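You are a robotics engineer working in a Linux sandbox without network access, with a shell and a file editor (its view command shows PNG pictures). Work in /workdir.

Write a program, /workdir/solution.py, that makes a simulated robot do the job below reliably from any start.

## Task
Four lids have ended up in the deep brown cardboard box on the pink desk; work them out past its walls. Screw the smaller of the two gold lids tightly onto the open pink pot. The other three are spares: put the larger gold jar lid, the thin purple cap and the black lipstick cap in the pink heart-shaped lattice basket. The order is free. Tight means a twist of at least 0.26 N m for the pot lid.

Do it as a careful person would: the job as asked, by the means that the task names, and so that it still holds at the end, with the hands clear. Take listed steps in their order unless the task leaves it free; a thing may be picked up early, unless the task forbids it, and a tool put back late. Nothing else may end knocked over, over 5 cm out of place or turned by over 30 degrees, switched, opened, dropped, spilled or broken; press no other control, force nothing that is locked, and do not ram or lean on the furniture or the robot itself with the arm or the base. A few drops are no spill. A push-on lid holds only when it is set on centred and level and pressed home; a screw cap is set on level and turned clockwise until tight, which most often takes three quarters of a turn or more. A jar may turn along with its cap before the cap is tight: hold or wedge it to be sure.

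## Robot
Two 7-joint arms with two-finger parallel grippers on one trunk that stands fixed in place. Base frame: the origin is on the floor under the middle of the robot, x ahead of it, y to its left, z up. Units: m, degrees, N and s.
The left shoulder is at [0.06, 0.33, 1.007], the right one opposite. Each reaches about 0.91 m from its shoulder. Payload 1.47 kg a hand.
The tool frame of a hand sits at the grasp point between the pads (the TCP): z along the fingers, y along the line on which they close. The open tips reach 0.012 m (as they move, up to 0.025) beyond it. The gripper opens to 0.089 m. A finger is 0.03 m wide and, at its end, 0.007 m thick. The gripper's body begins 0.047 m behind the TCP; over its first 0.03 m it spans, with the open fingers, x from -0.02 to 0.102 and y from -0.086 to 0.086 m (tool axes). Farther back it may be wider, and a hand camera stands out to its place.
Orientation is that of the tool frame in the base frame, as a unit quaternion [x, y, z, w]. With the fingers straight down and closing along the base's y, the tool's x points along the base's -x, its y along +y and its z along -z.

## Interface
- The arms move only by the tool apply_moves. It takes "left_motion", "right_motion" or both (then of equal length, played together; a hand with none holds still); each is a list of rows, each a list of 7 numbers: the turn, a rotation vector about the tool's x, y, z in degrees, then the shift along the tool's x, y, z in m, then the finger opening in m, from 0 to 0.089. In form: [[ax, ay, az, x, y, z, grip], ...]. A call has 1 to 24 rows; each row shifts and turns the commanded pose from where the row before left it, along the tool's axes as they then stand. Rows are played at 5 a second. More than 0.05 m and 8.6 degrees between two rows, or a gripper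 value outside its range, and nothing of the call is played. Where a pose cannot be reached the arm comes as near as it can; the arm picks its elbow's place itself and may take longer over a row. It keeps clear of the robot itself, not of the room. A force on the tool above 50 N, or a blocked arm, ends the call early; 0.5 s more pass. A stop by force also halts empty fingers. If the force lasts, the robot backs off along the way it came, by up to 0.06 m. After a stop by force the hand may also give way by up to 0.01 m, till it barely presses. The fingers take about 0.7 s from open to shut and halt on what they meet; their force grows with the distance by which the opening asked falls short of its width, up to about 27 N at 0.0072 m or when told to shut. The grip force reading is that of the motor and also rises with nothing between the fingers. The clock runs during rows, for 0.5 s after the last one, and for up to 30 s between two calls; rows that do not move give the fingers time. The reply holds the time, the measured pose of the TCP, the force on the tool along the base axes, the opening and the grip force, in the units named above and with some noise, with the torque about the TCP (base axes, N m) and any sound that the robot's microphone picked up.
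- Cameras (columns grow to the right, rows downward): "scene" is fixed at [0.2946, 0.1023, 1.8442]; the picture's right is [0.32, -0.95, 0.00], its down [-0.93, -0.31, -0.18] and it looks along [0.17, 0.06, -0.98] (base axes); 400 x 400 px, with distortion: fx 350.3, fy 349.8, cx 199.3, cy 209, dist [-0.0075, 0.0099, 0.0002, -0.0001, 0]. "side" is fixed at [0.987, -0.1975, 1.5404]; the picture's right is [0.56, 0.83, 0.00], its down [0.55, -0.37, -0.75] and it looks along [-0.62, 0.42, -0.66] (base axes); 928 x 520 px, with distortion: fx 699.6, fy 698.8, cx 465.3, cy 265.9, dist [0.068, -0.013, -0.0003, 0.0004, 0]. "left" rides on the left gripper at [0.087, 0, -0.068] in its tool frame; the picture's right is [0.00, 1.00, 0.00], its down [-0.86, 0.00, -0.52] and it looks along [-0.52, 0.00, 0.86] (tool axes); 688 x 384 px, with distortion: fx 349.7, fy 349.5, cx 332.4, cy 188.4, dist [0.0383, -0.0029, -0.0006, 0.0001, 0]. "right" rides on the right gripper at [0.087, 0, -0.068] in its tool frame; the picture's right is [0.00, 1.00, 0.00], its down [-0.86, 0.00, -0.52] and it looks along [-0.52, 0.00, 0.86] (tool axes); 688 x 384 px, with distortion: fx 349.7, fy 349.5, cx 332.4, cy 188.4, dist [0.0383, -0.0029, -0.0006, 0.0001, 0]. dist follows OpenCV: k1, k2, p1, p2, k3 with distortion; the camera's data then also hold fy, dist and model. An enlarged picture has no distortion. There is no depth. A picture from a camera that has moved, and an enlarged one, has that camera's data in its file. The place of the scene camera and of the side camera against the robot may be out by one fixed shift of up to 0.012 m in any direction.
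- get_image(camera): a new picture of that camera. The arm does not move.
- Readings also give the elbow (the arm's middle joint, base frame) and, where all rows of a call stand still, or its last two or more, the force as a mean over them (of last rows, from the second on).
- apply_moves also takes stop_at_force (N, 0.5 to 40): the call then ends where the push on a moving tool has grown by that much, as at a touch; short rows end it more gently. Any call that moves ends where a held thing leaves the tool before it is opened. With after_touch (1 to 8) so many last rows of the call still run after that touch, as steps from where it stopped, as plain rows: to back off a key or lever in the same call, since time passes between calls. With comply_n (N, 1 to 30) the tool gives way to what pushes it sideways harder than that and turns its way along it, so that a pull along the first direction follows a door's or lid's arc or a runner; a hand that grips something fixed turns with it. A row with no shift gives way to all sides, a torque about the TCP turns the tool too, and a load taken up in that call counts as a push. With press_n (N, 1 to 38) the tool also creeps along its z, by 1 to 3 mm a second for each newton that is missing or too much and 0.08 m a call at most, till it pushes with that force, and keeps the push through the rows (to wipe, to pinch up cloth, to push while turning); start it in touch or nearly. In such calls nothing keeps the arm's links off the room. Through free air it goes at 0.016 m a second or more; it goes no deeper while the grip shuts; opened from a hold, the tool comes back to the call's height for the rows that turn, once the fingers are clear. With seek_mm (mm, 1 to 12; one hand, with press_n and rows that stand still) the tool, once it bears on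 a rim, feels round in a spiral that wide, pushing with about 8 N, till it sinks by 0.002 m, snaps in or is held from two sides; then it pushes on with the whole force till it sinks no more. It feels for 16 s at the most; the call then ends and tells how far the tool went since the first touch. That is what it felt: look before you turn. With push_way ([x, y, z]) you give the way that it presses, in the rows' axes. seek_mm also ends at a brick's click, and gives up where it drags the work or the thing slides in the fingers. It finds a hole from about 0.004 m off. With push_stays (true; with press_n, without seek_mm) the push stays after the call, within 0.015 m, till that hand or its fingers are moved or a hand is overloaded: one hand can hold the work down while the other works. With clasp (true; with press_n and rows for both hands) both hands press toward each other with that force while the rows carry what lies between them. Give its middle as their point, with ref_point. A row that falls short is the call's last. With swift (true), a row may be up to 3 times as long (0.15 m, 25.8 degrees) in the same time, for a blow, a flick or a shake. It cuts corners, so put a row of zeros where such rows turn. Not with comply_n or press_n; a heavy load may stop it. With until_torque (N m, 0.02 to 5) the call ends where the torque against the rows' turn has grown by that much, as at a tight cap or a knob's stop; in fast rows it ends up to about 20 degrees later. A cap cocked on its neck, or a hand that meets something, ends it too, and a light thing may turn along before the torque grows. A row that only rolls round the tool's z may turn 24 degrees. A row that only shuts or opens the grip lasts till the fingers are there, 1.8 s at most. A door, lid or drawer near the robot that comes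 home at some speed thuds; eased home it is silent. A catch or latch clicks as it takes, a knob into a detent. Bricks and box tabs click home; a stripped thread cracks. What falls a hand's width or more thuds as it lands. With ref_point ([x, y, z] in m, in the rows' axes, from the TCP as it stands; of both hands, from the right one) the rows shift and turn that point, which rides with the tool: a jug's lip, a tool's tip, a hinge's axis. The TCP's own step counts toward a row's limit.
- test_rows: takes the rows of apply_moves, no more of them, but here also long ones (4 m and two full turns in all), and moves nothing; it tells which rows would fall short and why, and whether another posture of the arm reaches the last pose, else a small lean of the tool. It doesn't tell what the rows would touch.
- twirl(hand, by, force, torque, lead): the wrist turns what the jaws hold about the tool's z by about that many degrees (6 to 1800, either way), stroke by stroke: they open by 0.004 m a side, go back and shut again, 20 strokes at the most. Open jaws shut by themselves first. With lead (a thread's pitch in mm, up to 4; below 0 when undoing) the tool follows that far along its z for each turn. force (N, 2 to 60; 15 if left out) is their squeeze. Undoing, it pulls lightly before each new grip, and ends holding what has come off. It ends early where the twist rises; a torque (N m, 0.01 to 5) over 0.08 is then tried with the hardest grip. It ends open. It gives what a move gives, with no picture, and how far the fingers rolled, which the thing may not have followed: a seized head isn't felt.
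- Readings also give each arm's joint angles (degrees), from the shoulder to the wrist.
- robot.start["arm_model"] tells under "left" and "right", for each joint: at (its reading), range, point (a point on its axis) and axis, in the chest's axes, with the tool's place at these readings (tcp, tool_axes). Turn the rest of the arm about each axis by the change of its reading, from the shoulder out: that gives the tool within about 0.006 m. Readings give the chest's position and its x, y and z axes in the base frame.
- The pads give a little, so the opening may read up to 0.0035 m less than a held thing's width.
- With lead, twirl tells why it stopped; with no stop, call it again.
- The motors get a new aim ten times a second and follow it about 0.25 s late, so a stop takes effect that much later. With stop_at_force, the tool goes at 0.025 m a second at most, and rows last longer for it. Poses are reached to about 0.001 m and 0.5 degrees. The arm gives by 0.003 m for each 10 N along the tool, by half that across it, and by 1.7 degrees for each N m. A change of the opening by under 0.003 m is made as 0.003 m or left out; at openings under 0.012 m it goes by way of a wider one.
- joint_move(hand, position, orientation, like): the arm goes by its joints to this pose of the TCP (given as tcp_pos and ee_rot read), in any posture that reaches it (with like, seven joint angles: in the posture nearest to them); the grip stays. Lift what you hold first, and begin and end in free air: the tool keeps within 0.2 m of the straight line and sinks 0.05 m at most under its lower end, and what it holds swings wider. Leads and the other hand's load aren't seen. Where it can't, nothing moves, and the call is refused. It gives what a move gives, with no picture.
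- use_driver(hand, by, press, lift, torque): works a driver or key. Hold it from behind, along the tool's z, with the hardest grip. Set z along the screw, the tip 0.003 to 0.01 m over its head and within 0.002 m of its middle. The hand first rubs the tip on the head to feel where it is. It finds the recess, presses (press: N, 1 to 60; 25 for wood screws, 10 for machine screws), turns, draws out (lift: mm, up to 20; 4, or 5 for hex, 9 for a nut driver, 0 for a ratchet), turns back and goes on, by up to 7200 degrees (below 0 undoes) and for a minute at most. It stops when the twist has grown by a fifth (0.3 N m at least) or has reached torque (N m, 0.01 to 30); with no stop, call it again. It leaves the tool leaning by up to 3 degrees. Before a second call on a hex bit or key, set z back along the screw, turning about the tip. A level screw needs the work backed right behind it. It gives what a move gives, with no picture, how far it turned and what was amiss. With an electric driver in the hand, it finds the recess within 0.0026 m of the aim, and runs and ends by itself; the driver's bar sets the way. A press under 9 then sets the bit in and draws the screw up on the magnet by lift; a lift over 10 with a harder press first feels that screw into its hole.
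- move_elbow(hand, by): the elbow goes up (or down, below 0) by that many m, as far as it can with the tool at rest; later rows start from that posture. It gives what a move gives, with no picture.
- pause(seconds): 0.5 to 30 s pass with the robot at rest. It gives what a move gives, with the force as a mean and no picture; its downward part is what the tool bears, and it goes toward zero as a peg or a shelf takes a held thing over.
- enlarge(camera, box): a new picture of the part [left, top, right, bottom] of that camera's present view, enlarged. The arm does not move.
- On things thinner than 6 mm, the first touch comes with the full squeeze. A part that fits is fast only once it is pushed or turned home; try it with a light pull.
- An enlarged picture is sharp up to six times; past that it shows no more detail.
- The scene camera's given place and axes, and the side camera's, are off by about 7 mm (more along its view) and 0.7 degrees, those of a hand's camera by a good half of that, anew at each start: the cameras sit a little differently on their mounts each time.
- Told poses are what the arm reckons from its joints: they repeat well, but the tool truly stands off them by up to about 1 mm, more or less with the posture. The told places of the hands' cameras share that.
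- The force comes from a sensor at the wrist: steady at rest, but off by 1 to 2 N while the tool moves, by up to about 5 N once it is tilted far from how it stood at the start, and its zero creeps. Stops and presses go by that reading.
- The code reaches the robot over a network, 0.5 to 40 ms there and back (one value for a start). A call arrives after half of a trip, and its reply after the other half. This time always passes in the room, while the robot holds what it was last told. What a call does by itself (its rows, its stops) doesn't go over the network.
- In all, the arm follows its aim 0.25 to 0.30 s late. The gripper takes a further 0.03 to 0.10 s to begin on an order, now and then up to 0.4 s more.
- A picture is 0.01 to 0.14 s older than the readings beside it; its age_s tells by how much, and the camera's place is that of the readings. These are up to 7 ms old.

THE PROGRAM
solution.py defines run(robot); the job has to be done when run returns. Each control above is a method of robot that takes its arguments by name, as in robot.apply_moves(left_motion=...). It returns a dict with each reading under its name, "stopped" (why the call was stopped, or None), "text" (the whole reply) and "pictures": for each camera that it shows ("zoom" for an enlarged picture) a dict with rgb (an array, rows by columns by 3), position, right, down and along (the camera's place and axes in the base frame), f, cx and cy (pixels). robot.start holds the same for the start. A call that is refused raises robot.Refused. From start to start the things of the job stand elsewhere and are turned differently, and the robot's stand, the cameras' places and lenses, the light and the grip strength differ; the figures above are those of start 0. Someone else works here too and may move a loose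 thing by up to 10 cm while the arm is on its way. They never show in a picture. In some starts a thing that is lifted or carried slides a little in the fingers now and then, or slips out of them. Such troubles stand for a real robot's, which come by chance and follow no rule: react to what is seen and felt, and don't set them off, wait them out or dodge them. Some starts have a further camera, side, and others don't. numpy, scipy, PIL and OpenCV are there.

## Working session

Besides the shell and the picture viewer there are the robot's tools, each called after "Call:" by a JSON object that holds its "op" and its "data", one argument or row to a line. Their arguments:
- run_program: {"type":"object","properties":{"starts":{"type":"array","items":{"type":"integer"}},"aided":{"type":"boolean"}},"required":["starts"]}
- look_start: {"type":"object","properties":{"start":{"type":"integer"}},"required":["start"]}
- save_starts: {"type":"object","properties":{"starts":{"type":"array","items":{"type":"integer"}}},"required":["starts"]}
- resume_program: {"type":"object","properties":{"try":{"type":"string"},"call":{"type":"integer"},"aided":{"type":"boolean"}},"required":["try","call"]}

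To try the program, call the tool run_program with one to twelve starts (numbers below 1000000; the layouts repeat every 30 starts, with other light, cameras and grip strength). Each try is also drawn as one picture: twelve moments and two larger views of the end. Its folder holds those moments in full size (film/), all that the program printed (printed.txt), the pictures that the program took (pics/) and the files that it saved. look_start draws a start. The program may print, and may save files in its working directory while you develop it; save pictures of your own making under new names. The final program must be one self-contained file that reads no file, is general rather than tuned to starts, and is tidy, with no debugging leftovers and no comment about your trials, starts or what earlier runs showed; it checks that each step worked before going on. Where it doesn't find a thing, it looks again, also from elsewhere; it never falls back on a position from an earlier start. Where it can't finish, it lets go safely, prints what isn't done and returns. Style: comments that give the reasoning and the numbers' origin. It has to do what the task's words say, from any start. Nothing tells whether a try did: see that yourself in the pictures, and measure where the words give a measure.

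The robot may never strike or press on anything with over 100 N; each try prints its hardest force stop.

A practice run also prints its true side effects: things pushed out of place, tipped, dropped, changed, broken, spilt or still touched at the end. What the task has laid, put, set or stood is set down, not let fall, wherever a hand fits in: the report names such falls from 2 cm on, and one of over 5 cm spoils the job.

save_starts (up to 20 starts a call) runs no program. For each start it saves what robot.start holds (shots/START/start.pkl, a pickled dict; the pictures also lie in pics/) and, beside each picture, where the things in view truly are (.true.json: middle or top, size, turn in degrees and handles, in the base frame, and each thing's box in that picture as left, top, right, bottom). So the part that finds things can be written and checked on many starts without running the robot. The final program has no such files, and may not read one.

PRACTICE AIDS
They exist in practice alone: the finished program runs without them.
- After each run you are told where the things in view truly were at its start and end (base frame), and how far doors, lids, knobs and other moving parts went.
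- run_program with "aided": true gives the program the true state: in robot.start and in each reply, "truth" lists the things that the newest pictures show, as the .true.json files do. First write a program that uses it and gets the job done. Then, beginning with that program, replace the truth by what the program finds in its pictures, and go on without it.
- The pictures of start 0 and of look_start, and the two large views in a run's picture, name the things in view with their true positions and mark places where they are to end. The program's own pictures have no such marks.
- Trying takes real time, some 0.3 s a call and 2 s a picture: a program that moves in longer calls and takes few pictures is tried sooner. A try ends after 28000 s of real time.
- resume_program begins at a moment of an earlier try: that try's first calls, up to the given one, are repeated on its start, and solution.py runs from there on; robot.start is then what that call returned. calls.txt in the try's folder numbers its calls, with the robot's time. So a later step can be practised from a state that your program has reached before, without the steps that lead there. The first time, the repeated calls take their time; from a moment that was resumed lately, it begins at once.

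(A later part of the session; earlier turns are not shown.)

Call:
{"op": "run_program", "data": {
  "starts": [0,2,3,4,5,6,7,14,22,29],
  "aided": true
}}

```text
start 0: the program ran to its end; ended at 54 s after 52 calls; force stops 0; side effects: none; picture: runs/015_start0/film.png
truly, at the start (base frame, m): rose balm pot middle [0.397, -0.086, 0.797], turned 96.0 degrees; jar lid middle [0.595, 0.07, 0.786], turned -90.0 degrees; lattice basket top [0.663, 0.387, 0.779], turned -90.0 degrees; lipstick cap middle [0.535, 0.02, 0.8], turned -90.0 degrees; marker cap middle [0.525, 0.08, 0.808], turned -90.0 degrees; gold hair clip middle [0.395, 0.232, 0.78], turned -2.0 degrees; finger ring middle [0.479, 0.251, 0.798], turned -79.0 degrees; finger ring middle [0.477, 0.282, 0.798], turned -84.0 degrees; finger ring middle [0.477, 0.313, 0.798], turned -93.0 degrees; finger ring middle [0.522, 0.257, 0.798], turned -82.0 degrees; finger ring middle [0.518, 0.284, 0.798], turned -81.0 degrees; finger ring middle [0.477, 0.344, 0.798], turned -94.0 degrees; finger ring middle [0.519, 0.314, 0.798], turned -80.0 degrees; finger ring middle [0.475, 0.371, 0.798], turned -78.0 degrees; ring tray middle [0.496, 0.329, 0.791], turned -87.0 degrees; finger ring middle [0.514, 0.347, 0.798], turned -79.0 degrees
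truly, at the end (base frame, m): rose balm pot middle [0.397, -0.086, 0.797], turned 96.0 degrees; jar lid middle [0.595, 0.07, 0.786], turned -90.0 degrees; lattice basket top [0.663, 0.387, 0.779], turned -90.0 degrees; lipstick cap middle [0.535, 0.02, 0.8], turned -90.0 degrees; marker cap middle [0.525, 0.08, 0.808], turned -90.0 degrees; finger ring middle [0.477, 0.344, 0.798], turned -94.0 degrees; finger ring middle [0.477, 0.313, 0.798], turned -93.0 degrees; finger ring middle [0.475, 0.371, 0.798], turned -78.0 degrees; finger ring middle [0.477, 0.282, 0.798], turned -84.0 degrees; finger ring middle [0.471, 0.402, 0.798], turned -88.0 degrees; finger ring middle [0.479, 0.251, 0.798], turned -79.0 degrees; gold hair clip middle [0.395, 0.232, 0.78], turned -2.0 degrees; finger ring middle [0.514, 0.347, 0.798], turned -79.0 degrees; finger ring middle [0.512, 0.372, 0.798], turned -92.0 degrees; finger ring middle [0.519, 0.314, 0.798], turned -80.0 degrees; ring tray middle [0.496, 0.329, 0.791], turned -87.0 degrees
truly, parts that move: calculator seven key slides from 0 (shut) to 3 (open) mm: -0 at the start, -0 to -0 on the way, -0 at the end; card terminal ok key slides from 0 (shut) to 3 (open) mm: -0 at the start, -0 to -0 on the way, -0 at the end
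[0.57 0.02 0.82] [0.663 0.387 0.82 ] [ 0.397 -0.086  0.797]
right [0.53 0.02 0.82] 0.34 -70 -15 back 0 True [-0.2  0.6 -0.2] [33.5, 20.2, 37.2, 92.4, -56.7, 88.4, 114.5] [0.1601, -0.2261, 1.2682] 8.9
right [0.53 0.02 0.82] 0.34 -70 25 back 0 True [ 0.2 -0.2 -0.6] [10.0, 30.3, 35.3, 67.6, -22.8, 85.9, 75.9] [0.237, -0.2679, 1.2381] 11.2
right [0.53 0.02 0.82] 0.36 0 0 back 0 True [ 0.  -0.3  0.6] [-4.5, -11.2, 38.8, 120.1, 11.7, 38.1, -8.1] [0.0463, -0.2959, 1.3019] 14.2
right [0.53 0.02 0.82] 0.34 70 25 back 0 True [ 0.3  0.7 -0.1] [13.9, 30.7, 39.7, 69.0, -14.0, 83.1, -56.7] [0.231, -0.2531, 1.2382] 17.1
right [0.53 0.02 0.82] 0.34 70 -15 back 0 True [-0.2  0.1  0.1] [-31.9, 23.5, 51.1, 95.1, 29.8, 72.2, -100.0] [0.206, -0.3729, 1.2628] 19.3
right [0.57 0.02 0.82] 0.27 0 0 back 0 True [-0.2 -0.3 -0. ] [-21.3, 3.9, 56.0, 123.8, -7.3, 23.0, 5.3] [0.122, -0.3068, 1.297] 22.4
right [ 0.397 -0.086  0.82 ] 0.26 0 0 back 0 True [-0.5 -0.3  0.3] [3.1, -46.2, 34.1, 159.1, 43.8, 36.1, -31.4] [-0.1232, -0.3107, 1.241] 25.0
left [0.616 0.204 0.82 ] 0.34 -70 -15 back 0 True [0.  0.7 0.5] [30.2, 22.5, -56.0, 95.1, 61.4, 93.4, -117.6] [0.202, 0.297, 1.2661] 31.3
left [0.616 0.204 0.82 ] 0.34 -70 25 back 0 True [-0.5 -0.7  0.3] [56.6, 33.6, -60.5, 73.6, 35.0, 87.4, -83.0] [0.199, 0.2019, 1.2368] 33.5
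left [0.616 0.204 0.82 ] 0.36 0 0 back 0 True [ 1.2  0.1 -0.6] [116.2, 32.1, -115.7, 120.4, 45.3, 48.9, -31.4] [0.042, 0.1872, 1.2669] 36.4
left [0.616 0.204 0.82 ] 0.34 70 25 back 0 True [-0.2  0.2 -0.1] [55.3, 46.5, -80.7, 72.0, 41.9, 91.5, 41.4] [0.227, 0.1801, 1.2031] 39.4
left [0.616 0.204 0.82 ] 0.34 70 -15 back 0 True [ 0.6 -0.2  0. ] [100.5, 71.7, -101.3, 98.4, 31.3, 72.4, 59.7] [0.0601, 0.05, 1.109] 41.6
left [0.663 0.387 0.82 ] 0.29 0 0 back 0 True [-1.  -0.1  0.2] [87.9, 17.2, -96.4, 123.3, 33.5, 30.2, -23.5] [0.1151, 0.2509, 1.289] 44.0
left [0.663 0.387 0.82 ] 0.29 60 -10 back 0 True [ 0.6 -0.7 -0.2] [79.8, 64.4, -93.7, 105.1, 34.0, 57.0, 49.9] [0.1581, 0.081, 1.1368] 46.7
left [0.57 0.02 0.82] 0.29 0 0 back 0 True [-0.7  0.3  1.1] [128.2, 20.0, -100.7, 124.6, 38.2, 31.7, -26.8] [0.0441, 0.2259, 1.2861] 50.5

start 2: the program ran to its end; ended at 53 s after 52 calls; force stops 0; side effects: none; picture: runs/015_start2/film.png
truly, at the start (base frame, m): rose balm pot middle [0.407, -0.121, 0.797], turned -46.0 degrees; jar lid middle [0.595, 0.02, 0.786], turned -90.0 degrees; lattice basket top [0.663, 0.337, 0.779], turned -90.0 degrees; lipstick cap middle [0.535, -0.03, 0.8], turned -90.0 degrees; marker cap middle [0.525, 0.03, 0.808], turned -90.0 degrees; gold hair clip middle [0.395, 0.182, 0.78], turned -2.0 degrees; finger ring middle [0.479, 0.202, 0.798], turned -79.0 degrees; finger ring middle [0.477, 0.232, 0.798], turned -84.0 degrees; open mailing box middle [0.57, -0.03, 0.82], turned -90.0 degrees; finger ring middle [0.477, 0.263, 0.798], turned -93.0 degrees; finger ring middle [0.477, 0.294, 0.798], turned -94.0 degrees; finger ring middle [0.522, 0.207, 0.798], turned -82.0 degrees; finger ring middle [0.518,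 0.234, 0.798], turned -81.0 degrees; finger ring middle [0.475, 0.321, 0.798], turned -78.0 degrees; pot lid middle [0.6, -0.09, 0.786], turned -90.0 degrees; finger ring middle [0.519, 0.264, 0.798], turned -80.0 degrees
truly, at the end (base frame, m): rose balm pot middle [0.407, -0.121, 0.797], turned -46.0 degrees; jar lid middle [0.595, 0.02, 0.786], turned -90.0 degrees; lattice basket top [0.663, 0.337, 0.779], turned -90.0 degrees; lipstick cap middle [0.535, -0.03, 0.8], turned -90.0 degrees; marker cap middle [0.525, 0.03, 0.808], turned -90.0 degrees; finger ring middle [0.471, 0.352, 0.798], turned -88.0 degrees; finger ring middle [0.475, 0.321, 0.798], turned -78.0 degrees; finger ring middle [0.477, 0.294, 0.798], turned -94.0 degrees; finger ring middle [0.477, 0.263, 0.798], turned -93.0 degrees; finger ring middle [0.512, 0.322, 0.798], turned -92.0 degrees; finger ring middle [0.477, 0.232, 0.798], turned -84.0 degrees; finger ring middle [0.513, 0.355, 0.798], turned -86.0 degrees; finger ring middle [0.513, 0.297, 0.798], turned -79.0 degrees; ring tray middle [0.496, 0.279, 0.791], turned -87.0 degrees; finger ring middle [0.519, 0.264, 0.798], turned -80.0 degrees; finger ring middle [0.479, 0.202, 0.798], turned -79.0 degrees
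truly, parts that move: calculator seven key slides from 0 (shut) to 3 (open) mm: -0 at the start, -0 to -0 on the way, -0 at the end; calculator four key slides from 0 (shut) to 3 (open) mm: -0 at the start, -0 to -0 on the way, -0 at the end; card terminal ok key slides from 0 (shut) to 3 (open) mm: -0 at the start, -0 to -0 on the way, -0 at the end
[ 0.57 -0.03  0.82] [0.663 0.337 0.82 ] [ 0.407 -0.121  0.797]
right [ 0.53 -0.03  0.82] 0.34 -70 -15 back 0 True [-0.1 -0.1 -0.2] [20.1, 16.8, 47.8, 98.6, -56.3, 89.2, 116.7] [0.1582, -0.2531, 1.2768] 8.9
right [ 0.53 -0.03  0.82] 0.34 -70 25 back 0 True [ 0.6 -0.3 -0.2] [-3.8, 24.4, 43.6, 78.4, -22.6, 82.3, 77.0] [0.2182, -0.3039, 1.2579] 11.1
right [ 0.53 -0.03  0.82] 0.36 0 0 back 0 True [0.1 0.  0.7] [-7.2, -18.0, 36.3, 125.5, 18.1, 38.8, -12.7] [0.0141, -0.293, 1.2992] 14.1
right [ 0.53 -0.03  0.82] 0.34 70 25 back 0 True [-0.9 -0.  -1.1] [7.7, 22.9, 37.6, 79.0, -8.4, 79.8, -58.7] [0.2068, -0.2781, 1.2612] 17.1
right [ 0.53 -0.03  0.82] 0.34 70 -15 back 0 True [0.1 0.2 0.9] [-30.4, 14.6, 39.3, 100.5, 38.4, 76.1, -106.9] [0.174, -0.3589, 1.2799] 19.3
right [ 0.57 -0.03  0.82] 0.27 0 0 back 0 True [ 0.3 -0.3 -0.2] [-39.3, -7.3, 69.4, 129.3, 15.8, 22.5, -11.6] [0.0759, -0.2801, 1.2999] 22.4
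right [ 0.407 -0.121  0.82 ] 0.26 0 0 back 0 True [-0.5  0.2  0.2] [-3.9, -50.7, 35.6, 160.4, 47.5, 39.8, -33.8] [-0.1372, -0.2861, 1.226] 24.8
left [0.616 0.153 0.82 ] 0.34 -70 -15 back 0 True [ 0.3 -0.3  0.4] [119.0, -29.8, -114.4, 96.1, 20.6, 69.0, -94.1] [0.182, 0.451, 1.25] 30.9
left [0.616 0.153 0.82 ] 0.34 -70 25 back 0 True [-0.1 -0.2 -0.7] [167.1, -34.1, -127.1, 69.7, -21.6, 84.3, -52.3] [0.255, 0.3319, 1.2321] 33.1
left [0.616 0.153 0.82 ] 0.36 0 0 back 0 True [0.2 0.4 1. ] [132.3, 19.2, -121.0, 119.8, 28.2, 41.1, -19.8] [0.0459, 0.2471, 1.2929] 36.1
left [0.616 0.153 0.82 ] 0.34 70 25 back 0 True [-0.3 -0.4 -0.7] [53.6, 40.5, -66.3, 68.6, 31.8, 87.8, 47.3] [0.2211, 0.193, 1.2159] 39.0
left [0.616 0.153 0.82 ] 0.34 70 -15 back 0 True [0.3 0.4 1.7] [104.4, 55.3, -89.8, 96.5, 11.9, 67.3, 72.3] [0.0511, 0.0842, 1.1741] 41.0
left [0.663 0.337 0.82 ] 0.29 0 0 back 0 True [ 0.  -0.5 -1.4] [115.6, 4.1, -116.7, 125.1, 8.2, 26.0, -6.0] [0.103, 0.3121, 1.301] 43.4
left [0.663 0.337 0.82 ] 0.29 60 -10 back 0 True [ 0.6 -0.2  0.6] [82.6, 34.6, -77.0, 107.7, -7.0, 49.8, 77.0] [0.133, 0.1621, 1.242] 46.2
left [ 0.57 -0.03  0.82] 0.29 0 0 back 0 True [-0.1  0.2 -0.3] [143.6, -6.3, -107.4, 120.6, -12.9, 26.8, 9.3] [0.1279, 0.318, 1.2971] 49.7

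start 3: the program ran to its end; ended at 53 s after 52 calls; force stops 0; side effects: none; picture: runs/015_start3/film.png
truly, at the start (base frame, m): rose balm pot middle [0.367, 0.03, 0.797], turned -108.0 degrees; jar lid middle [0.545, 0.07, 0.786], turned -90.0 degrees; lattice basket top [0.613, 0.387, 0.779], turned -90.0 degrees; lipstick cap middle [0.485, 0.02, 0.8], turned -90.0 degrees; marker cap middle [0.475, 0.08, 0.808], turned -90.0 degrees; finger ring middle [0.429, 0.251, 0.798], turned -79.0 degrees; finger ring middle [0.427, 0.282, 0.798], turned -84.0 degrees; finger ring middle [0.427, 0.313, 0.798], turned -93.0 degrees; finger ring middle [0.468, 0.284, 0.798], turned -81.0 degrees; finger ring middle [0.472, 0.257, 0.798], turned -82.0 degrees; finger ring middle [0.427, 0.344, 0.798], turned -94.0 degrees; finger ring middle [0.469, 0.314, 0.798], turned -80.0 degrees; finger ring middle [0.425, 0.371, 0.798], turned -78.0 degrees; finger ring middle [0.464, 0.347, 0.798], turned -79.0 degrees; gold hair clip middle [0.345, 0.232, 0.78], turned -2.0 degrees; ring tray middle [0.446, 0.329, 0.791], turned -87.0 degrees
truly, at the end (base frame, m): rose balm pot middle [0.367, 0.03, 0.797], turned -108.0 degrees; jar lid middle [0.545, 0.07, 0.786], turned -90.0 degrees; lattice basket top [0.613, 0.387, 0.779], turned -90.0 degrees; lipstick cap middle [0.485, 0.02, 0.8], turned -90.0 degrees; marker cap middle [0.475, 0.08, 0.808], turned -90.0 degrees; finger ring middle [0.427, 0.344, 0.798], turned -94.0 degrees; finger ring middle [0.427, 0.313, 0.798], turned -93.0 degrees; finger ring middle [0.425, 0.371, 0.798], turned -78.0 degrees; finger ring middle [0.427, 0.282, 0.798], turned -84.0 degrees; finger ring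 middle [0.421, 0.402, 0.798], turned -88.0 degrees; finger ring middle [0.429, 0.251, 0.798], turned -79.0 degrees; finger ring middle [0.464, 0.347, 0.798], turned -79.0 degrees; finger ring middle [0.469, 0.314, 0.798], turned -80.0 degrees; finger ring middle [0.462, 0.372, 0.798], turned -92.0 degrees; finger ring middle [0.468, 0.284, 0.798], turned -81.0 degrees; ring tray middle [0.446, 0.329, 0.791], turned -87.0 degrees
truly, parts that move: card terminal ok key slides from 0 (shut) to 3 (open) mm: -0 at the start, -0 to -0 on the way, -0 at the end
[0.52 0.02 0.82] [0.613 0.387 0.82 ] [0.367 0.03  0.797]
right [0.48 0.02 0.82] 0.34 -70 -15 back 0 True [-0.2  0.4  0.7] [-45.0, -34.9, 96.8, 104.7, -12.4, 66.3, 89.4] [-0.025, -0.171, 1.244] 8.4
right [0.48 0.02 0.82] 0.34 -70 25 back 0 True [-0.3 -0.6 -0.5] [-97.5, -27.9, 117.4, 82.5, 20.2, 80.4, 51.1] [0.127, -0.179, 1.2551] 10.5
right [0.48 0.02 0.82] 0.36 0 0 back 0 True [0.1 0.2 0.1] [-74.8, 31.3, 125.0, 125.4, -41.9, 47.3, 29.9] [0.135, -0.4409, 1.2729] 13.6
right [0.48 0.02 0.82] 0.34 70 25 back 0 True [-0.2  0.1 -0.5] [-9.2, 41.3, 81.4, 80.4, -36.4, 87.3, -42.1] [0.265, -0.3112, 1.2217] 16.6
right [0.48 0.02 0.82] 0.34 70 -15 back 0 True [ 0.1 -0.1  0.4] [-54.3, 66.9, 100.4, 104.5, -25.0, 69.2, -63.1] [0.257, -0.5162, 1.1298] 18.6
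right [0.52 0.02 0.82] 0.27 0 0 back 0 True [ 0.3 -0.2 -0.3] [-73.2, 13.5, 111.3, 130.9, -28.4, 25.0, 20.5] [0.1211, -0.3641, 1.2957] 21.8
right [0.367 0.03  0.82 ] 0.26 0 0 back 0 True [-1.3 -0.6 -0. ] [-87.7, 34.1, 136.5, 150.0, -46.3, 30.4, 33.4] [0.1007, -0.461, 1.271] 24.1
left [0.566 0.204 0.82 ] 0.34 -70 -15 back 0 True [ 0.1 -0.3  0.2] [92.6, -24.0, -97.6, 109.1, 24.1, 69.3, -98.7] [0.1179, 0.453, 1.2721] 31.1
left [0.566 0.204 0.82 ] 0.34 -70 25 back 0 True [0.7 0.6 0.1] [144.3, -22.1, -114.0, 89.8, -15.6, 77.4, -52.7] [0.1941, 0.3669, 1.2701] 33.3
left [0.566 0.204 0.82 ] 0.36 0 0 back 0 True [-0.3  0.5  0.7] [129.8, 38.2, -128.3, 129.0, 46.4, 51.5, -33.3] [-0.0081, 0.184, 1.2571] 36.3
left [0.566 0.204 0.82 ] 0.34 70 25 back 0 True [-0.1 -0.3 -0.6] [70.8, 42.2, -89.4, 87.6, 38.1, 86.6, 38.9] [0.1741, 0.161, 1.224] 39.3
left [0.566 0.204 0.82 ] 0.34 70 -15 back 0 True [0.4 0.2 1. ] [111.4, 72.6, -105.0, 108.4, 30.3, 72.1, 58.9] [0.0069, 0.0551, 1.1071] 41.4
left [0.613 0.387 0.82 ] 0.29 0 0 back 0 True [ 0.1  0.  -0.7] [113.1, 20.5, -121.3, 132.6, 34.6, 30.7, -24.8] [0.0711, 0.2422, 1.291] 43.8
left [0.613 0.387 0.82 ] 0.29 60 -10 back 0 True [-0.  -0.8  0.5] [90.4, 63.3, -98.0, 116.2, 31.9, 55.0, 50.4] [0.1099, 0.071, 1.1449] 46.6
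left [0.52 0.02 0.82] 0.29 0 0 back 0 True [-1.2  1.2  0.6] [150.9, 23.1, -119.9, 133.0, 39.6, 31.9, -28.7] [0.0032, 0.2461, 1.287] 50.4

start 4: the program ran to its end; ended at 53 s after 52 calls; force stops 0; side effects: none; picture: runs/015_start4/film.png
truly, at the start (base frame, m): rose balm pot middle [0.363, 0.025, 0.797], turned -162.0 degrees; jar lid middle [0.545, 0.07, 0.786], turned -90.0 degrees; lattice basket top [0.613, 0.387, 0.779], turned -90.0 degrees; lipstick cap middle [0.485, 0.02, 0.8], turned -90.0 degrees; marker cap middle [0.475, 0.08, 0.808], turned -90.0 degrees; finger ring middle [0.429, 0.251, 0.798], turned -79.0 degrees; gold hair clip middle [0.345, 0.232, 0.78], turned -2.0 degrees; finger ring middle [0.427, 0.282, 0.798], turned -84.0 degrees; finger ring middle [0.472, 0.257, 0.798], turned -82.0 degrees; open mailing box middle [0.52, 0.02, 0.82], turned -90.0 degrees; finger ring middle [0.427, 0.313, 0.798], turned -93.0 degrees; finger ring middle [0.468, 0.284, 0.798], turned -81.0 degrees; pot lid middle [0.55, -0.04, 0.786], turned -90.0 degrees; finger ring middle [0.469, 0.314, 0.798], turned -80.0 degrees; finger ring middle [0.427, 0.344, 0.798], turned -94.0 degrees; ring tray middle [0.446, 0.329, 0.791], turned -87.0 degrees
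truly, at the end (base frame, m): rose balm pot middle [0.363, 0.025, 0.797], turned -162.0 degrees; jar lid middle [0.545, 0.07, 0.786], turned -90.0 degrees; lattice basket top [0.613, 0.387, 0.779], turned -90.0 degrees; lipstick cap middle [0.485, 0.02, 0.8], turned -90.0 degrees; marker cap middle [0.475, 0.08, 0.808], turned -90.0 degrees; finger ring middle [0.427, 0.344, 0.798], turned -94.0 degrees; finger ring middle [0.427, 0.313, 0.798], turned -93.0 degrees; finger ring middle [0.425, 0.371, 0.798], turned -78.0 degrees; finger ring middle [0.427, 0.282, 0.798], turned -84.0 degrees; finger ring middle [0.421, 0.402, 0.798], turned -88.0 degrees; finger ring middle [0.464, 0.347, 0.798], turned -79.0 degrees; finger ring middle [0.429, 0.251, 0.798], turned -79.0 degrees; finger ring middle [0.462, 0.372, 0.798], turned -92.0 degrees; finger ring middle [0.469, 0.314, 0.798], turned -80.0 degrees; finger ring middle [0.468, 0.284, 0.798], turned -81.0 degrees; ring tray middle [0.446, 0.329, 0.791], turned -87.0 degrees
truly, parts that move: card terminal ok key slides from 0 (shut) to 3 (open) mm: -0 at the start, -0 to -0 on the way, -0 at the end
[0.52 0.02 0.82] [0.613 0.387 0.82 ] [0.363 0.025 0.797]
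right [0.48 0.02 0.82] 0.34 -70 -15 back 0 True [-0.2 -0.3  0.4] [13.8, 20.3, 65.3, 100.3, -60.6, 93.8, 119.7] [0.1669, -0.254, 1.274] 8.9
right [0.48 0.02 0.82] 0.34 -70 25 back 0 True [0.1 0.7 0.1] [-13.2, 32.9, 70.3, 80.5, -36.9, 87.2, 85.7] [0.2401, -0.3211, 1.244] 10.9
right [0.48 0.02 0.82] 0.36 0 0 back 0 True [ 0.1 -0.4  0.4] [-61.2, 44.4, 119.4, 123.6, -56.6, 58.0, 38.2] [0.19, -0.4709, 1.2339] 13.8
right [0.48 0.02 0.82] 0.34 70 25 back 0 True [ 0.2 -0.1 -0.9] [-9.9, 50.7, 91.8, 79.6, -47.6, 93.1, -36.2] [0.291, -0.317, 1.1942] 16.8
right [0.48 0.02 0.82] 0.34 70 -15 back 0 True [ 0.2  0.1 -0.3] [-49.9, 81.6, 108.4, 102.6, -40.4, 77.3, -53.0] [0.2829, -0.5179, 1.0659] 19.0
right [0.52 0.02 0.82] 0.27 0 0 back 0 True [-0.   0.1  0.1] [-55.4, 37.9, 101.3, 127.0, -63.1, 42.3, 43.0] [0.2, -0.4419, 1.2449] 22.2
right [0.363 0.025 0.82 ] 0.26 0 0 back 0 True [ 0.1 -0.  -0.4] [-70.3, 48.3, 124.0, 148.3, -64.3, 45.0, 45.4] [0.168, -0.5031, 1.2238] 24.4
left [0.566 0.204 0.82 ] 0.34 -70 -15 back 0 True [0.6 0.1 0.1] [48.8, 19.1, -75.4, 104.9, 60.0, 94.8, -121.7] [0.17, 0.282, 1.2791] 31.1
left [0.566 0.204 0.82 ] 0.34 -70 25 back 0 True [ 0.2 -0.6 -0.5] [77.6, 35.1, -83.1, 87.3, 41.0, 88.2, -89.1] [0.148, 0.1719, 1.243] 33.2
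left [0.566 0.204 0.82 ] 0.36 0 0 back 0 True [-0.7  0.1  0.3] [112.9, 55.6, -123.3, 127.4, 64.8, 67.0, -43.9] [0.013, 0.1049, 1.196] 36.2
left [0.566 0.204 0.82 ] 0.34 70 25 back 0 True [ 0.6 -0.4 -0.2] [68.1, 56.8, -101.6, 85.5, 53.6, 97.1, 31.1] [0.1971, 0.127, 1.176] 39.2
left [0.566 0.204 0.82 ] 0.34 70 -15 back 0 True [-0.7  0.7  0.2] [105.1, 90.7, -114.7, 107.2, 47.9, 82.7, 47.0] [0.03, 0.0342, 1.0258] 41.4
left [0.613 0.387 0.82 ] 0.29 0 0 back 0 True [0.1 0.6 0.5] [88.5, 50.5, -109.6, 128.8, 70.4, 54.9, -46.4] [0.115, 0.1171, 1.2071] 43.7
left [0.613 0.387 0.82 ] 0.29 60 -10 back 0 True [ 0.2 -0.7 -0.9] [84.9, 83.9, -106.5, 113.5, 53.6, 69.2, 36.8] [0.1362, 0.0463, 1.053] 46.5
left [0.52 0.02 0.82] 0.29 0 0 back 0 True [-0.5  0.1 -0.8] [125.6, 57.6, -110.4, 128.6, 75.1, 61.1, -47.8] [-0.0379, 0.108, 1.1791] 50.3

start 5: the program ran to its end; ended at 55 s after 52 calls; force stops 0; side effects: none; picture: runs/015_start5/film.png
truly, at the start (base frame, m): rose balm pot middle [0.466, 0.038, 0.797], turned -59.0 degrees; jar lid middle [0.645, -0.03, 0.786], turned -90.0 degrees; lattice basket top [0.713, 0.287, 0.779], turned -90.0 degrees; lipstick cap middle [0.585, -0.08, 0.8], turned -90.0 degrees; marker cap middle [0.575, -0.02, 0.808], turned -90.0 degrees; gold hair clip middle [0.445, 0.132, 0.78], turned -2.0 degrees; finger ring middle [0.527, 0.182, 0.798], turned -84.0 degrees; finger ring middle [0.527, 0.213, 0.798], turned -93.0 degrees; open mailing box middle [0.62, -0.08, 0.82], turned -90.0 degrees; finger ring middle [0.529, 0.151, 0.798], turned -79.0 degrees; finger ring middle [0.527, 0.244, 0.798], turned -94.0 degrees; finger ring middle [0.525, 0.271, 0.798], turned -78.0 degrees
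truly, at the end (base frame, m): rose balm pot middle [0.466, 0.038, 0.797], turned -59.0 degrees; jar lid middle [0.645, -0.03, 0.786], turned -90.0 degrees; lattice basket top [0.713, 0.287, 0.779], turned -90.0 degrees; lipstick cap middle [0.585, -0.08, 0.8], turned -90.0 degrees; marker cap middle [0.575, -0.02, 0.808], turned -90.0 degrees; finger ring middle [0.521, 0.301, 0.798], turned -88.0 degrees; finger ring middle [0.525, 0.271, 0.798], turned -78.0 degrees; finger ring middle [0.527, 0.244, 0.798], turned -94.0 degrees; finger ring middle [0.527, 0.213, 0.798], turned -93.0 degrees; finger ring middle [0.563, 0.304, 0.798], turned -86.0 degrees; finger ring middle [0.562, 0.272, 0.798], turned -92.0 degrees; finger ring middle [0.564, 0.247, 0.798], turned -79.0 degrees; finger ring middle [0.527, 0.182, 0.798], turned -84.0 degrees; ring tray middle [0.546, 0.229, 0.791], turned -87.0 degrees; finger ring middle [0.569, 0.214, 0.798], turned -80.0 degrees; gold hair clip middle [0.445, 0.132, 0.78], turned -2.0 degrees
truly, parts that move: calculator seven key slides from 0 (shut) to 3 (open) mm: -0 at the start, -0 to -0 on the way, -0 at the end; calculator four key slides from 0 (shut) to 3 (open) mm: -0 at the start, -0 to -0 on the way, -0 at the end; calculator one key slides from 0 (shut) to 3 (open) mm: -0 at the start, -0 to -0 on the way, -0 at the end; calculator clear key slides from 0 (shut) to 3 (open) mm: -0 at the start, -0 to -0 on the way, -0 at the end; card terminal ok key slides from 0 (shut) to 3 (open) mm: -0 at the start, -0 to -0 on the way, -0 at the end
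[ 0.62 -0.08  0.82] [0.713 0.287 0.82 ] [0.466 0.038 0.797]
right [ 0.58 -0.08  0.82] 0.34 -70 -15 back 0 True [ 0.3  0.1 -0.3] [19.2, 18.9, 40.8, 94.7, -56.6, 88.5, 115.1] [0.1741, -0.254, 1.271] 9.1
right [ 0.58 -0.08  0.82] 0.34 -70 25 back 0 True [-0.5 -0.4 -0. ] [-4.4, 27.8, 38.2, 72.1, -22.9, 84.0, 76.7] [0.2351, -0.311, 1.247] 11.0
right [ 0.58 -0.08  0.82] 0.36 0 0 back 0 True [-0.3 -0.1  0.3] [-11.9, -12.9, 35.0, 122.0, 13.2, 38.1, -9.7] [0.0431, -0.2961, 1.3021] 14.0
right [ 0.58 -0.08  0.82] 0.34 70 25 back 0 True [ 0.3 -0.  -0.3] [3.8, 27.8, 36.5, 71.9, -10.8, 82.1, -57.4] [0.232, -0.2869, 1.246] 16.9
right [ 0.58 -0.08  0.82] 0.34 70 -15 back 0 True [1.1 0.7 0.3] [-35.6, 18.8, 40.2, 96.3, 35.7, 74.7, -104.4] [0.1877, -0.3801, 1.271] 18.9
right [ 0.62 -0.08  0.82] 0.27 0 0 back 0 True [-0.   0.1 -0.1] [-26.1, 2.1, 50.3, 124.8, -3.7, 22.9, 2.7] [0.1181, -0.3131, 1.299] 22.0
right [0.466 0.038 0.82 ] 0.26 0 0 back 0 True [-0.4 -0.1  0.1] [-10.8, -16.0, 53.3, 137.6, 29.1, 23.1, -21.0] [0.0181, -0.279, 1.297] 24.4
left [0.666 0.103 0.82 ] 0.34 -70 -15 back 0 True [-0.1  0.3 -0.2] [28.7, 37.9, -52.0, 74.9, 71.7, 99.0, -112.3] [0.2601, 0.268, 1.2189] 31.1
left [0.666 0.103 0.82 ] 0.34 -70 25 back 0 True [-1.6  0.5 -0.2] [18.9, 52.8, 18.0, 25.7, -8.6, 99.4, -62.4] [0.3041, 0.229, 1.145] 34.8
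left [0.666 0.103 0.82 ] 0.36 0 0 back 0 True [ 1.7 -1.   1.7] [13.0, 3.4, 7.7, 106.8, -0.5, 38.9, -0.1] [0.126, 0.3081, 1.2959] 37.7
left [0.666 0.103 0.82 ] 0.34 70 25 back 0 True [-1.4  1.6 -0.4] [13.4, 53.7, 17.7, 23.7, -20.4, 101.0, 69.3] [0.3151, 0.253, 1.1401] 41.5
left [0.666 0.103 0.82 ] 0.34 70 -15 back 0 True [ 0.9 -1.   0.1] [35.1, 29.6, 14.5, 75.8, -53.0, 86.6, 106.4] [0.2069, 0.2112, 1.2371] 43.6
left [0.713 0.287 0.82 ] 0.29 0 0 back 0 True [ 0.5  0.1 -0.9] [-6.7, 7.7, 10.7, 113.8, -2.3, 27.7, 1.5] [0.1511, 0.3309, 1.2901] 45.9
left [0.713 0.287 0.82 ] 0.29 60 -10 back 0 True [ 0.1 -0.   0.6] [20.6, 22.1, 1.9, 91.8, -46.4, 65.5, 98.7] [0.208, 0.2718, 1.259] 48.7
left [ 0.62 -0.08  0.82] 0.29 0 0 back 0 True [-1.4  0.2  0.7] [11.0, 16.0, 27.3, 104.7, -12.9, 30.0, 8.4] [0.179, 0.282, 1.2759] 52.0

start 6: the program ran to its end; ended at 50 s after 51 calls; force stops 0; side effects: none; picture: runs/015_start6/film.png
truly, at the start (base frame, m): rose balm pot middle [0.413, -0.103, 0.797], turned -87.0 degrees; jar lid middle [0.595, -0.03, 0.786], turned -90.0 degrees; lattice basket top [0.663, 0.287, 0.779], turned -90.0 degrees; lipstick cap middle [0.535, -0.08, 0.8], turned -90.0 degrees; marker cap middle [0.525, -0.02, 0.808], turned -90.0 degrees; finger ring middle [0.477, 0.182, 0.798], turned -84.0 degrees; finger ring middle [0.479, 0.152, 0.798], turned -79.0 degrees; gold hair clip middle [0.395, 0.132, 0.78], turned -2.0 degrees; finger ring middle [0.477, 0.213, 0.798], turned -93.0 degrees; pot lid middle [0.6, -0.14, 0.786], turned -90.0 degrees; finger ring middle [0.477, 0.244, 0.798], turned -94.0 degrees; open mailing box middle [0.57, -0.08, 0.82], turned -90.0 degrees; finger ring middle [0.475, 0.271, 0.798], turned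 -78.0 degrees; finger ring middle [0.518, 0.184, 0.798], turned -81.0 degrees; finger ring middle [0.522, 0.157, 0.798], turned -82.0 degrees; finger ring middle [0.519, 0.214, 0.798], turned -80.0 degrees
truly, at the end (base frame, m): rose balm pot middle [0.413, -0.103, 0.797], turned -87.0 degrees; jar lid middle [0.595, -0.03, 0.786], turned -90.0 degrees; lattice basket top [0.663, 0.287, 0.779], turned -90.0 degrees; lipstick cap middle [0.535, -0.08, 0.8], turned -90.0 degrees; marker cap middle [0.525, -0.02, 0.808], turned -90.0 degrees; finger ring middle [0.471, 0.302, 0.798], turned -88.0 degrees; finger ring middle [0.475, 0.271, 0.798], turned -78.0 degrees; finger ring middle [0.477, 0.244, 0.798], turned -94.0 degrees; finger ring middle [0.513, 0.305, 0.798], turned -86.0 degrees; finger ring middle [0.512, 0.272, 0.798], turned -92.0 degrees; finger ring middle [0.477, 0.213, 0.798], turned -93.0 degrees; finger ring middle [0.513, 0.247, 0.798], turned -79.0 degrees; finger ring middle [0.477, 0.182, 0.798], turned -84.0 degrees; ring tray middle [0.496, 0.229, 0.791], turned -87.0 degrees; finger ring middle [0.519, 0.214, 0.798], turned -80.0 degrees; finger ring middle [0.479, 0.152, 0.798], turned -79.0 degrees
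truly, parts that move: calculator seven key slides from 0 (shut) to 3 (open) mm: -0 at the start, -0 to -0 on the way, -0 at the end; calculator four key slides from 0 (shut) to 3 (open) mm: -0 at the start, -0 to -0 on the way, -0 at the end; card terminal ok key slides from 0 (shut) to 3 (open) mm: -0 at the start, -0 to -0 on the way, -0 at the end
[ 0.57 -0.08  0.82] [0.663 0.287 0.82 ] [ 0.413 -0.103  0.797]
right [ 0.53 -0.08  0.82] 0.34 -70 -15 back 0 True [ 0.8 -0.2  0.4] [-56.6, -21.2, 104.2, 107.0, -27.1, 70.2, 100.4] [0.038, -0.204, 1.276] 6.7
right [ 0.53 -0.08  0.82] 0.34 -70 25 back 0 True [-0.3 -0.1  0.3] [-106.4, -23.6, 117.5, 86.9, 15.8, 78.4, 53.3] [0.144, -0.2091, 1.266] 8.7
right [ 0.53 -0.08  0.82] 0.36 0 0 back 0 True [-0.2  0.4  0.6] [-88.9, 34.3, 127.7, 127.7, -42.8, 48.6, 30.5] [0.104, -0.468, 1.2671] 11.7
right [ 0.53 -0.08  0.82] 0.34 70 25 back 0 True [ 0.2 -0.2 -0.8] [-25.5, 39.3, 83.9, 85.1, -35.1, 85.4, -41.4] [0.2541, -0.3649, 1.2299] 14.6
right [ 0.53 -0.08  0.82] 0.34 70 -15 back 0 True [-0.5 -0.4  0.3] [-69.0, 68.3, 102.2, 107.4, -26.0, 69.5, -62.1] [0.2041, -0.5621, 1.1258] 16.8
right [ 0.57 -0.08  0.82] 0.27 0 0 back 0 True [ 0.3 -0.2  0.3] [-88.9, 15.3, 115.8, 132.4, -29.9, 25.8, 21.7] [0.1081, -0.3841, 1.2961] 19.9
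right [ 0.413 -0.103  0.82 ] 0.26 0 0 back 0 True [-0.9  0.5 -0.4] [-110.0, 47.3, 142.0, 158.3, -48.9, 37.7, 34.7] [0.026, -0.517, 1.2361] 22.1
left [0.616 0.103 0.82 ] 0.34 -70 -15 back 0 True [-0.1  1.6 -0.1] [38.1, 30.1, -57.8, 87.7, 67.0, 97.3, -116.7] [0.222, 0.2591, 1.2469] 28.2
left [0.616 0.103 0.82 ] 0.34 -70 25 back 0 True [-0.4 -0.9  0.8] [58.3, 42.3, -61.4, 60.8, 42.9, 93.7, -83.5] [0.213, 0.1701, 1.2071] 30.2
left [0.616 0.103 0.82 ] 0.36 0 0 back 0 True [0.9 0.1 0.4] [110.9, 38.4, -106.6, 113.3, 54.2, 54.9, -35.0] [0.0457, 0.1528, 1.2459] 33.2
left [0.616 0.103 0.82 ] 0.34 70 25 back 0 True [-0.6  0.2 -0.4] [56.0, 53.5, -82.2, 59.5, 50.2, 97.7, 42.2] [0.237, 0.16, 1.1759] 36.1
left [0.616 0.103 0.82 ] 0.34 70 -15 back 0 True [ 0.2 -0.2 -0.2] [102.5, 77.5, -103.8, 90.9, 38.8, 76.4, 56.2] [0.0489, 0.042, 1.0829] 38.3
left [0.663 0.287 0.82 ] 0.29 0 0 back 0 True [-1.   0.1 -0.3] [92.7, 30.4, -96.7, 121.3, 52.5, 39.4, -35.5] [0.1049, 0.185, 1.2629] 40.7
left [0.663 0.287 0.82 ] 0.29 60 -10 back 0 True [-0.   0.  -0.6] [88.7, 72.6, -98.2, 104.9, 43.5, 61.3, 44.4] [0.1181, 0.054, 1.102] 43.4
left [ 0.57 -0.08  0.82] 0.29 0 0 back 0 True [ 0.2 -0.   1.1] [110.5, 35.5, -84.2, 109.6, 56.5, 43.8, -35.8] [0.048, 0.1478, 1.2419] 47.0

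start 7: the program ran to its end; ended at 54 s after 52 calls; force stops 0; side effects: none; picture: runs/015_start7/film.png
truly, at the start (base frame, m): rose balm pot middle [0.41, 0.152, 0.797], turned -96.0 degrees; jar lid middle [0.595, 0.07, 0.786], turned -90.0 degrees; lattice basket top [0.663, 0.387, 0.779], turned -90.0 degrees; lipstick cap middle [0.535, 0.02, 0.8], turned -90.0 degrees; marker cap middle [0.525, 0.08, 0.808], turned -90.0 degrees; open mailing box middle [0.57, 0.02, 0.82], turned -90.0 degrees; pot lid middle [0.6, -0.04, 0.786], turned -90.0 degrees; gold hair clip middle [0.395, 0.232, 0.78], turned -2.0 degrees; finger ring middle [0.479, 0.251, 0.798], turned -79.0 degrees; finger ring middle [0.477, 0.282, 0.798], turned -84.0 degrees; finger ring middle [0.477, 0.313, 0.798], turned -93.0 degrees; finger ring middle [0.477, 0.344, 0.798], turned -94.0 degrees
truly, at the end (base frame, m): rose balm pot middle [0.41, 0.152, 0.797], turned -96.0 degrees; jar lid middle [0.595, 0.07, 0.786], turned -90.0 degrees; lattice basket top [0.663, 0.387, 0.779], turned -90.0 degrees; lipstick cap middle [0.535, 0.02, 0.8], turned -90.0 degrees; marker cap middle [0.525, 0.08, 0.808], turned -90.0 degrees; finger ring middle [0.477, 0.344, 0.798], turned -94.0 degrees; finger ring middle [0.477, 0.313, 0.798], turned -93.0 degrees; finger ring middle [0.475, 0.371, 0.798], turned -78.0 degrees; finger ring middle [0.477, 0.282, 0.798], turned -84.0 degrees; finger ring middle [0.471, 0.402, 0.798], turned -88.0 degrees; finger ring middle [0.479, 0.251, 0.798], turned -79.0 degrees; gold hair clip middle [0.395, 0.232, 0.78], turned -2.0 degrees; finger ring middle [0.514, 0.347, 0.798], turned -79.0 degrees; finger ring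 middle [0.512, 0.372, 0.798], turned -92.0 degrees; finger ring middle [0.519, 0.314, 0.798], turned -80.0 degrees; ring tray middle [0.496, 0.329, 0.791], turned -87.0 degrees
truly, parts that move: calculator seven key slides from 0 (shut) to 3 (open) mm: -0 at the start, -0 to -0 on the way, -0 at the end; card terminal ok key slides from 0 (shut) to 3 (open) mm: -0 at the start, -0 to -0 on the way, -0 at the end
[0.57 0.02 0.82] [0.663 0.387 0.82 ] [0.41  0.152 0.797]
right [0.53 0.02 0.82] 0.34 -70 -15 back 0 True [ 0.4 -0.6  0.3] [28.4, 21.8, 43.9, 92.1, -59.0, 90.6, 115.5] [0.1688, -0.2291, 1.2649] 8.8
right [0.53 0.02 0.82] 0.34 -70 25 back 0 True [ 0.2  0.4 -1.4] [5.3, 32.1, 43.1, 67.8, -27.1, 86.7, 78.1] [0.244, -0.2769, 1.235] 11.0
right [0.53 0.02 0.82] 0.36 0 0 back 0 True [ 0.2 -0.1  1. ] [-9.9, -12.2, 43.6, 120.0, 14.7, 38.4, -10.6] [0.0421, -0.2899, 1.3009] 14.1
right [0.53 0.02 0.82] 0.34 70 25 back 0 True [ 0.1  0.2 -0.5] [11.3, 31.9, 44.3, 68.9, -16.9, 83.6, -54.9] [0.2361, -0.2568, 1.2359] 17.1
right [0.53 0.02 0.82] 0.34 70 -15 back 0 True [-0.1 -0.2  1. ] [-38.2, 27.0, 60.1, 95.5, 24.5, 70.1, -96.9] [0.2109, -0.3909, 1.2559] 19.3
right [0.57 0.02 0.82] 0.27 0 0 back 0 True [ 0.3  0.  -0.7] [-29.1, 5.6, 64.0, 123.3, -11.4, 23.7, 8.6] [0.1279, -0.3141, 1.2961] 22.6
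right [0.41  0.152 0.82 ] 0.26 0 0 back 0 True [ 0.1  0.4 -0.4] [-25.0, -4.6, 79.0, 129.2, 10.3, 20.8, -7.4] [0.0699, -0.2779, 1.3] 25.0
left [0.616 0.204 0.82 ] 0.34 -70 -15 back 0 True [ 0.3  0.9 -0.1] [33.2, 24.4, -60.5, 95.0, 63.3, 95.0, -118.5] [0.2061, 0.2888, 1.2628] 32.4
left [0.616 0.204 0.82 ] 0.34 -70 25 back 0 True [-0.3 -0.6  0.5] [57.9, 36.2, -64.8, 72.5, 38.3, 89.7, -84.5] [0.2021, 0.193, 1.2298] 34.4
left [0.616 0.204 0.82 ] 0.36 0 0 back 0 True [-0.2  0.6 -0.7] [110.0, 40.3, -114.4, 119.9, 55.0, 55.0, -36.6] [0.0462, 0.151, 1.2439] 37.5
left [0.616 0.204 0.82 ] 0.34 70 25 back 0 True [ 0.2 -1.   0.2] [55.9, 51.3, -87.1, 71.3, 48.1, 94.7, 39.0] [0.2329, 0.1691, 1.1877] 40.5
left [0.616 0.204 0.82 ] 0.34 70 -15 back 0 True [-0.5  0.6  1. ] [99.1, 78.5, -106.0, 98.2, 39.1, 75.9, 54.7] [0.0651, 0.0411, 1.0788] 42.5
left [0.663 0.387 0.82 ] 0.29 0 0 back 0 True [ 0.1 -0.1 -0.6] [82.3, 30.8, -95.9, 120.7, 52.5, 39.6, -35.5] [0.1311, 0.193, 1.261] 45.0
left [0.663 0.387 0.82 ] 0.29 60 -10 back 0 True [-0.5 -0.5 -0.1] [79.0, 72.8, -98.5, 104.6, 44.1, 61.8, 44.1] [0.1641, 0.0669, 1.101] 47.8
left [0.57 0.02 0.82] 0.29 0 0 back 0 True [ 0.3 -0.3 -0.5] [121.2, 33.8, -99.0, 122.3, 56.1, 41.5, -37.8] [0.0228, 0.1699, 1.2549] 51.4

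start 14: the program ran to its end; ended at 54 s after 52 calls; force stops 0; side effects: none; picture: runs/015_start14/film.png
truly, at the start (base frame, m): rose balm pot middle [0.473, 0.029, 0.797], turned 26.0 degrees; jar lid middle [0.645, 0.07, 0.786], turned -90.0 degrees; lattice basket top [0.713, 0.387, 0.779], turned -90.0 degrees; lipstick cap middle [0.585, 0.02, 0.8], turned -90.0 degrees; marker cap middle [0.575, 0.08, 0.808], turned -90.0 degrees; gold hair clip middle [0.445, 0.232, 0.78], turned -2.0 degrees; finger ring middle [0.529, 0.251, 0.798], turned -79.0 degrees; finger ring middle [0.527, 0.282, 0.798], turned -84.0 degrees; finger ring middle [0.527, 0.313, 0.798], turned -93.0 degrees; finger ring middle [0.527, 0.344, 0.798], turned -94.0 degrees; finger ring middle [0.572, 0.257, 0.798], turned -82.0 degrees; finger ring middle [0.568, 0.284, 0.798], turned -81.0 degrees; finger ring middle [0.525, 0.371, 0.798], turned -78.0 degrees; open mailing box middle [0.62, 0.02, 0.82], turned -90.0 degrees; finger ring middle [0.569, 0.314, 0.798], turned -80.0 degrees; ring tray middle [0.546, 0.329, 0.791], turned -87.0 degrees
truly, at the end (base frame, m): rose balm pot middle [0.473, 0.029, 0.797], turned 26.0 degrees; jar lid middle [0.645, 0.07, 0.786], turned -90.0 degrees; lattice basket top [0.713, 0.387, 0.779], turned -90.0 degrees; lipstick cap middle [0.585, 0.02, 0.8], turned -90.0 degrees; marker cap middle [0.575, 0.08, 0.808], turned -90.0 degrees; finger ring middle [0.527, 0.344, 0.798], turned -94.0 degrees; finger ring middle [0.527, 0.313, 0.798], turned -93.0 degrees; finger ring middle [0.525, 0.371, 0.798], turned -78.0 degrees; gold hair clip middle [0.445, 0.232, 0.78], turned -2.0 degrees; finger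 ring middle [0.527, 0.282, 0.798], turned -84.0 degrees; finger ring middle [0.521, 0.401, 0.798], turned -88.0 degrees; finger ring middle [0.529, 0.251, 0.798], turned -79.0 degrees; finger ring middle [0.564, 0.347, 0.798], turned -79.0 degrees; finger ring middle [0.562, 0.372, 0.798], turned -92.0 degrees; ring tray middle [0.546, 0.329, 0.791], turned -87.0 degrees; finger ring middle [0.569, 0.314, 0.798], turned -80.0 degrees
truly, parts that move: calculator seven key slides from 0 (shut) to 3 (open) mm: -0 at the start, -0 to -0 on the way, -0 at the end; calculator four key slides from 0 (shut) to 3 (open) mm: -0 at the start, -0 to -0 on the way, -0 at the end; calculator one key slides from 0 (shut) to 3 (open) mm: -0 at the start, -0 to -0 on the way, -0 at the end; calculator clear key slides from 0 (shut) to 3 (open) mm: -0 at the start, -0 to -0 on the way, -0 at the end; card terminal ok key slides from 0 (shut) to 3 (open) mm: -0 at the start, -0 to -0 on the way, -0 at the end
[0.62 0.02 0.82] [0.713 0.387 0.82 ] [0.473 0.029 0.797]
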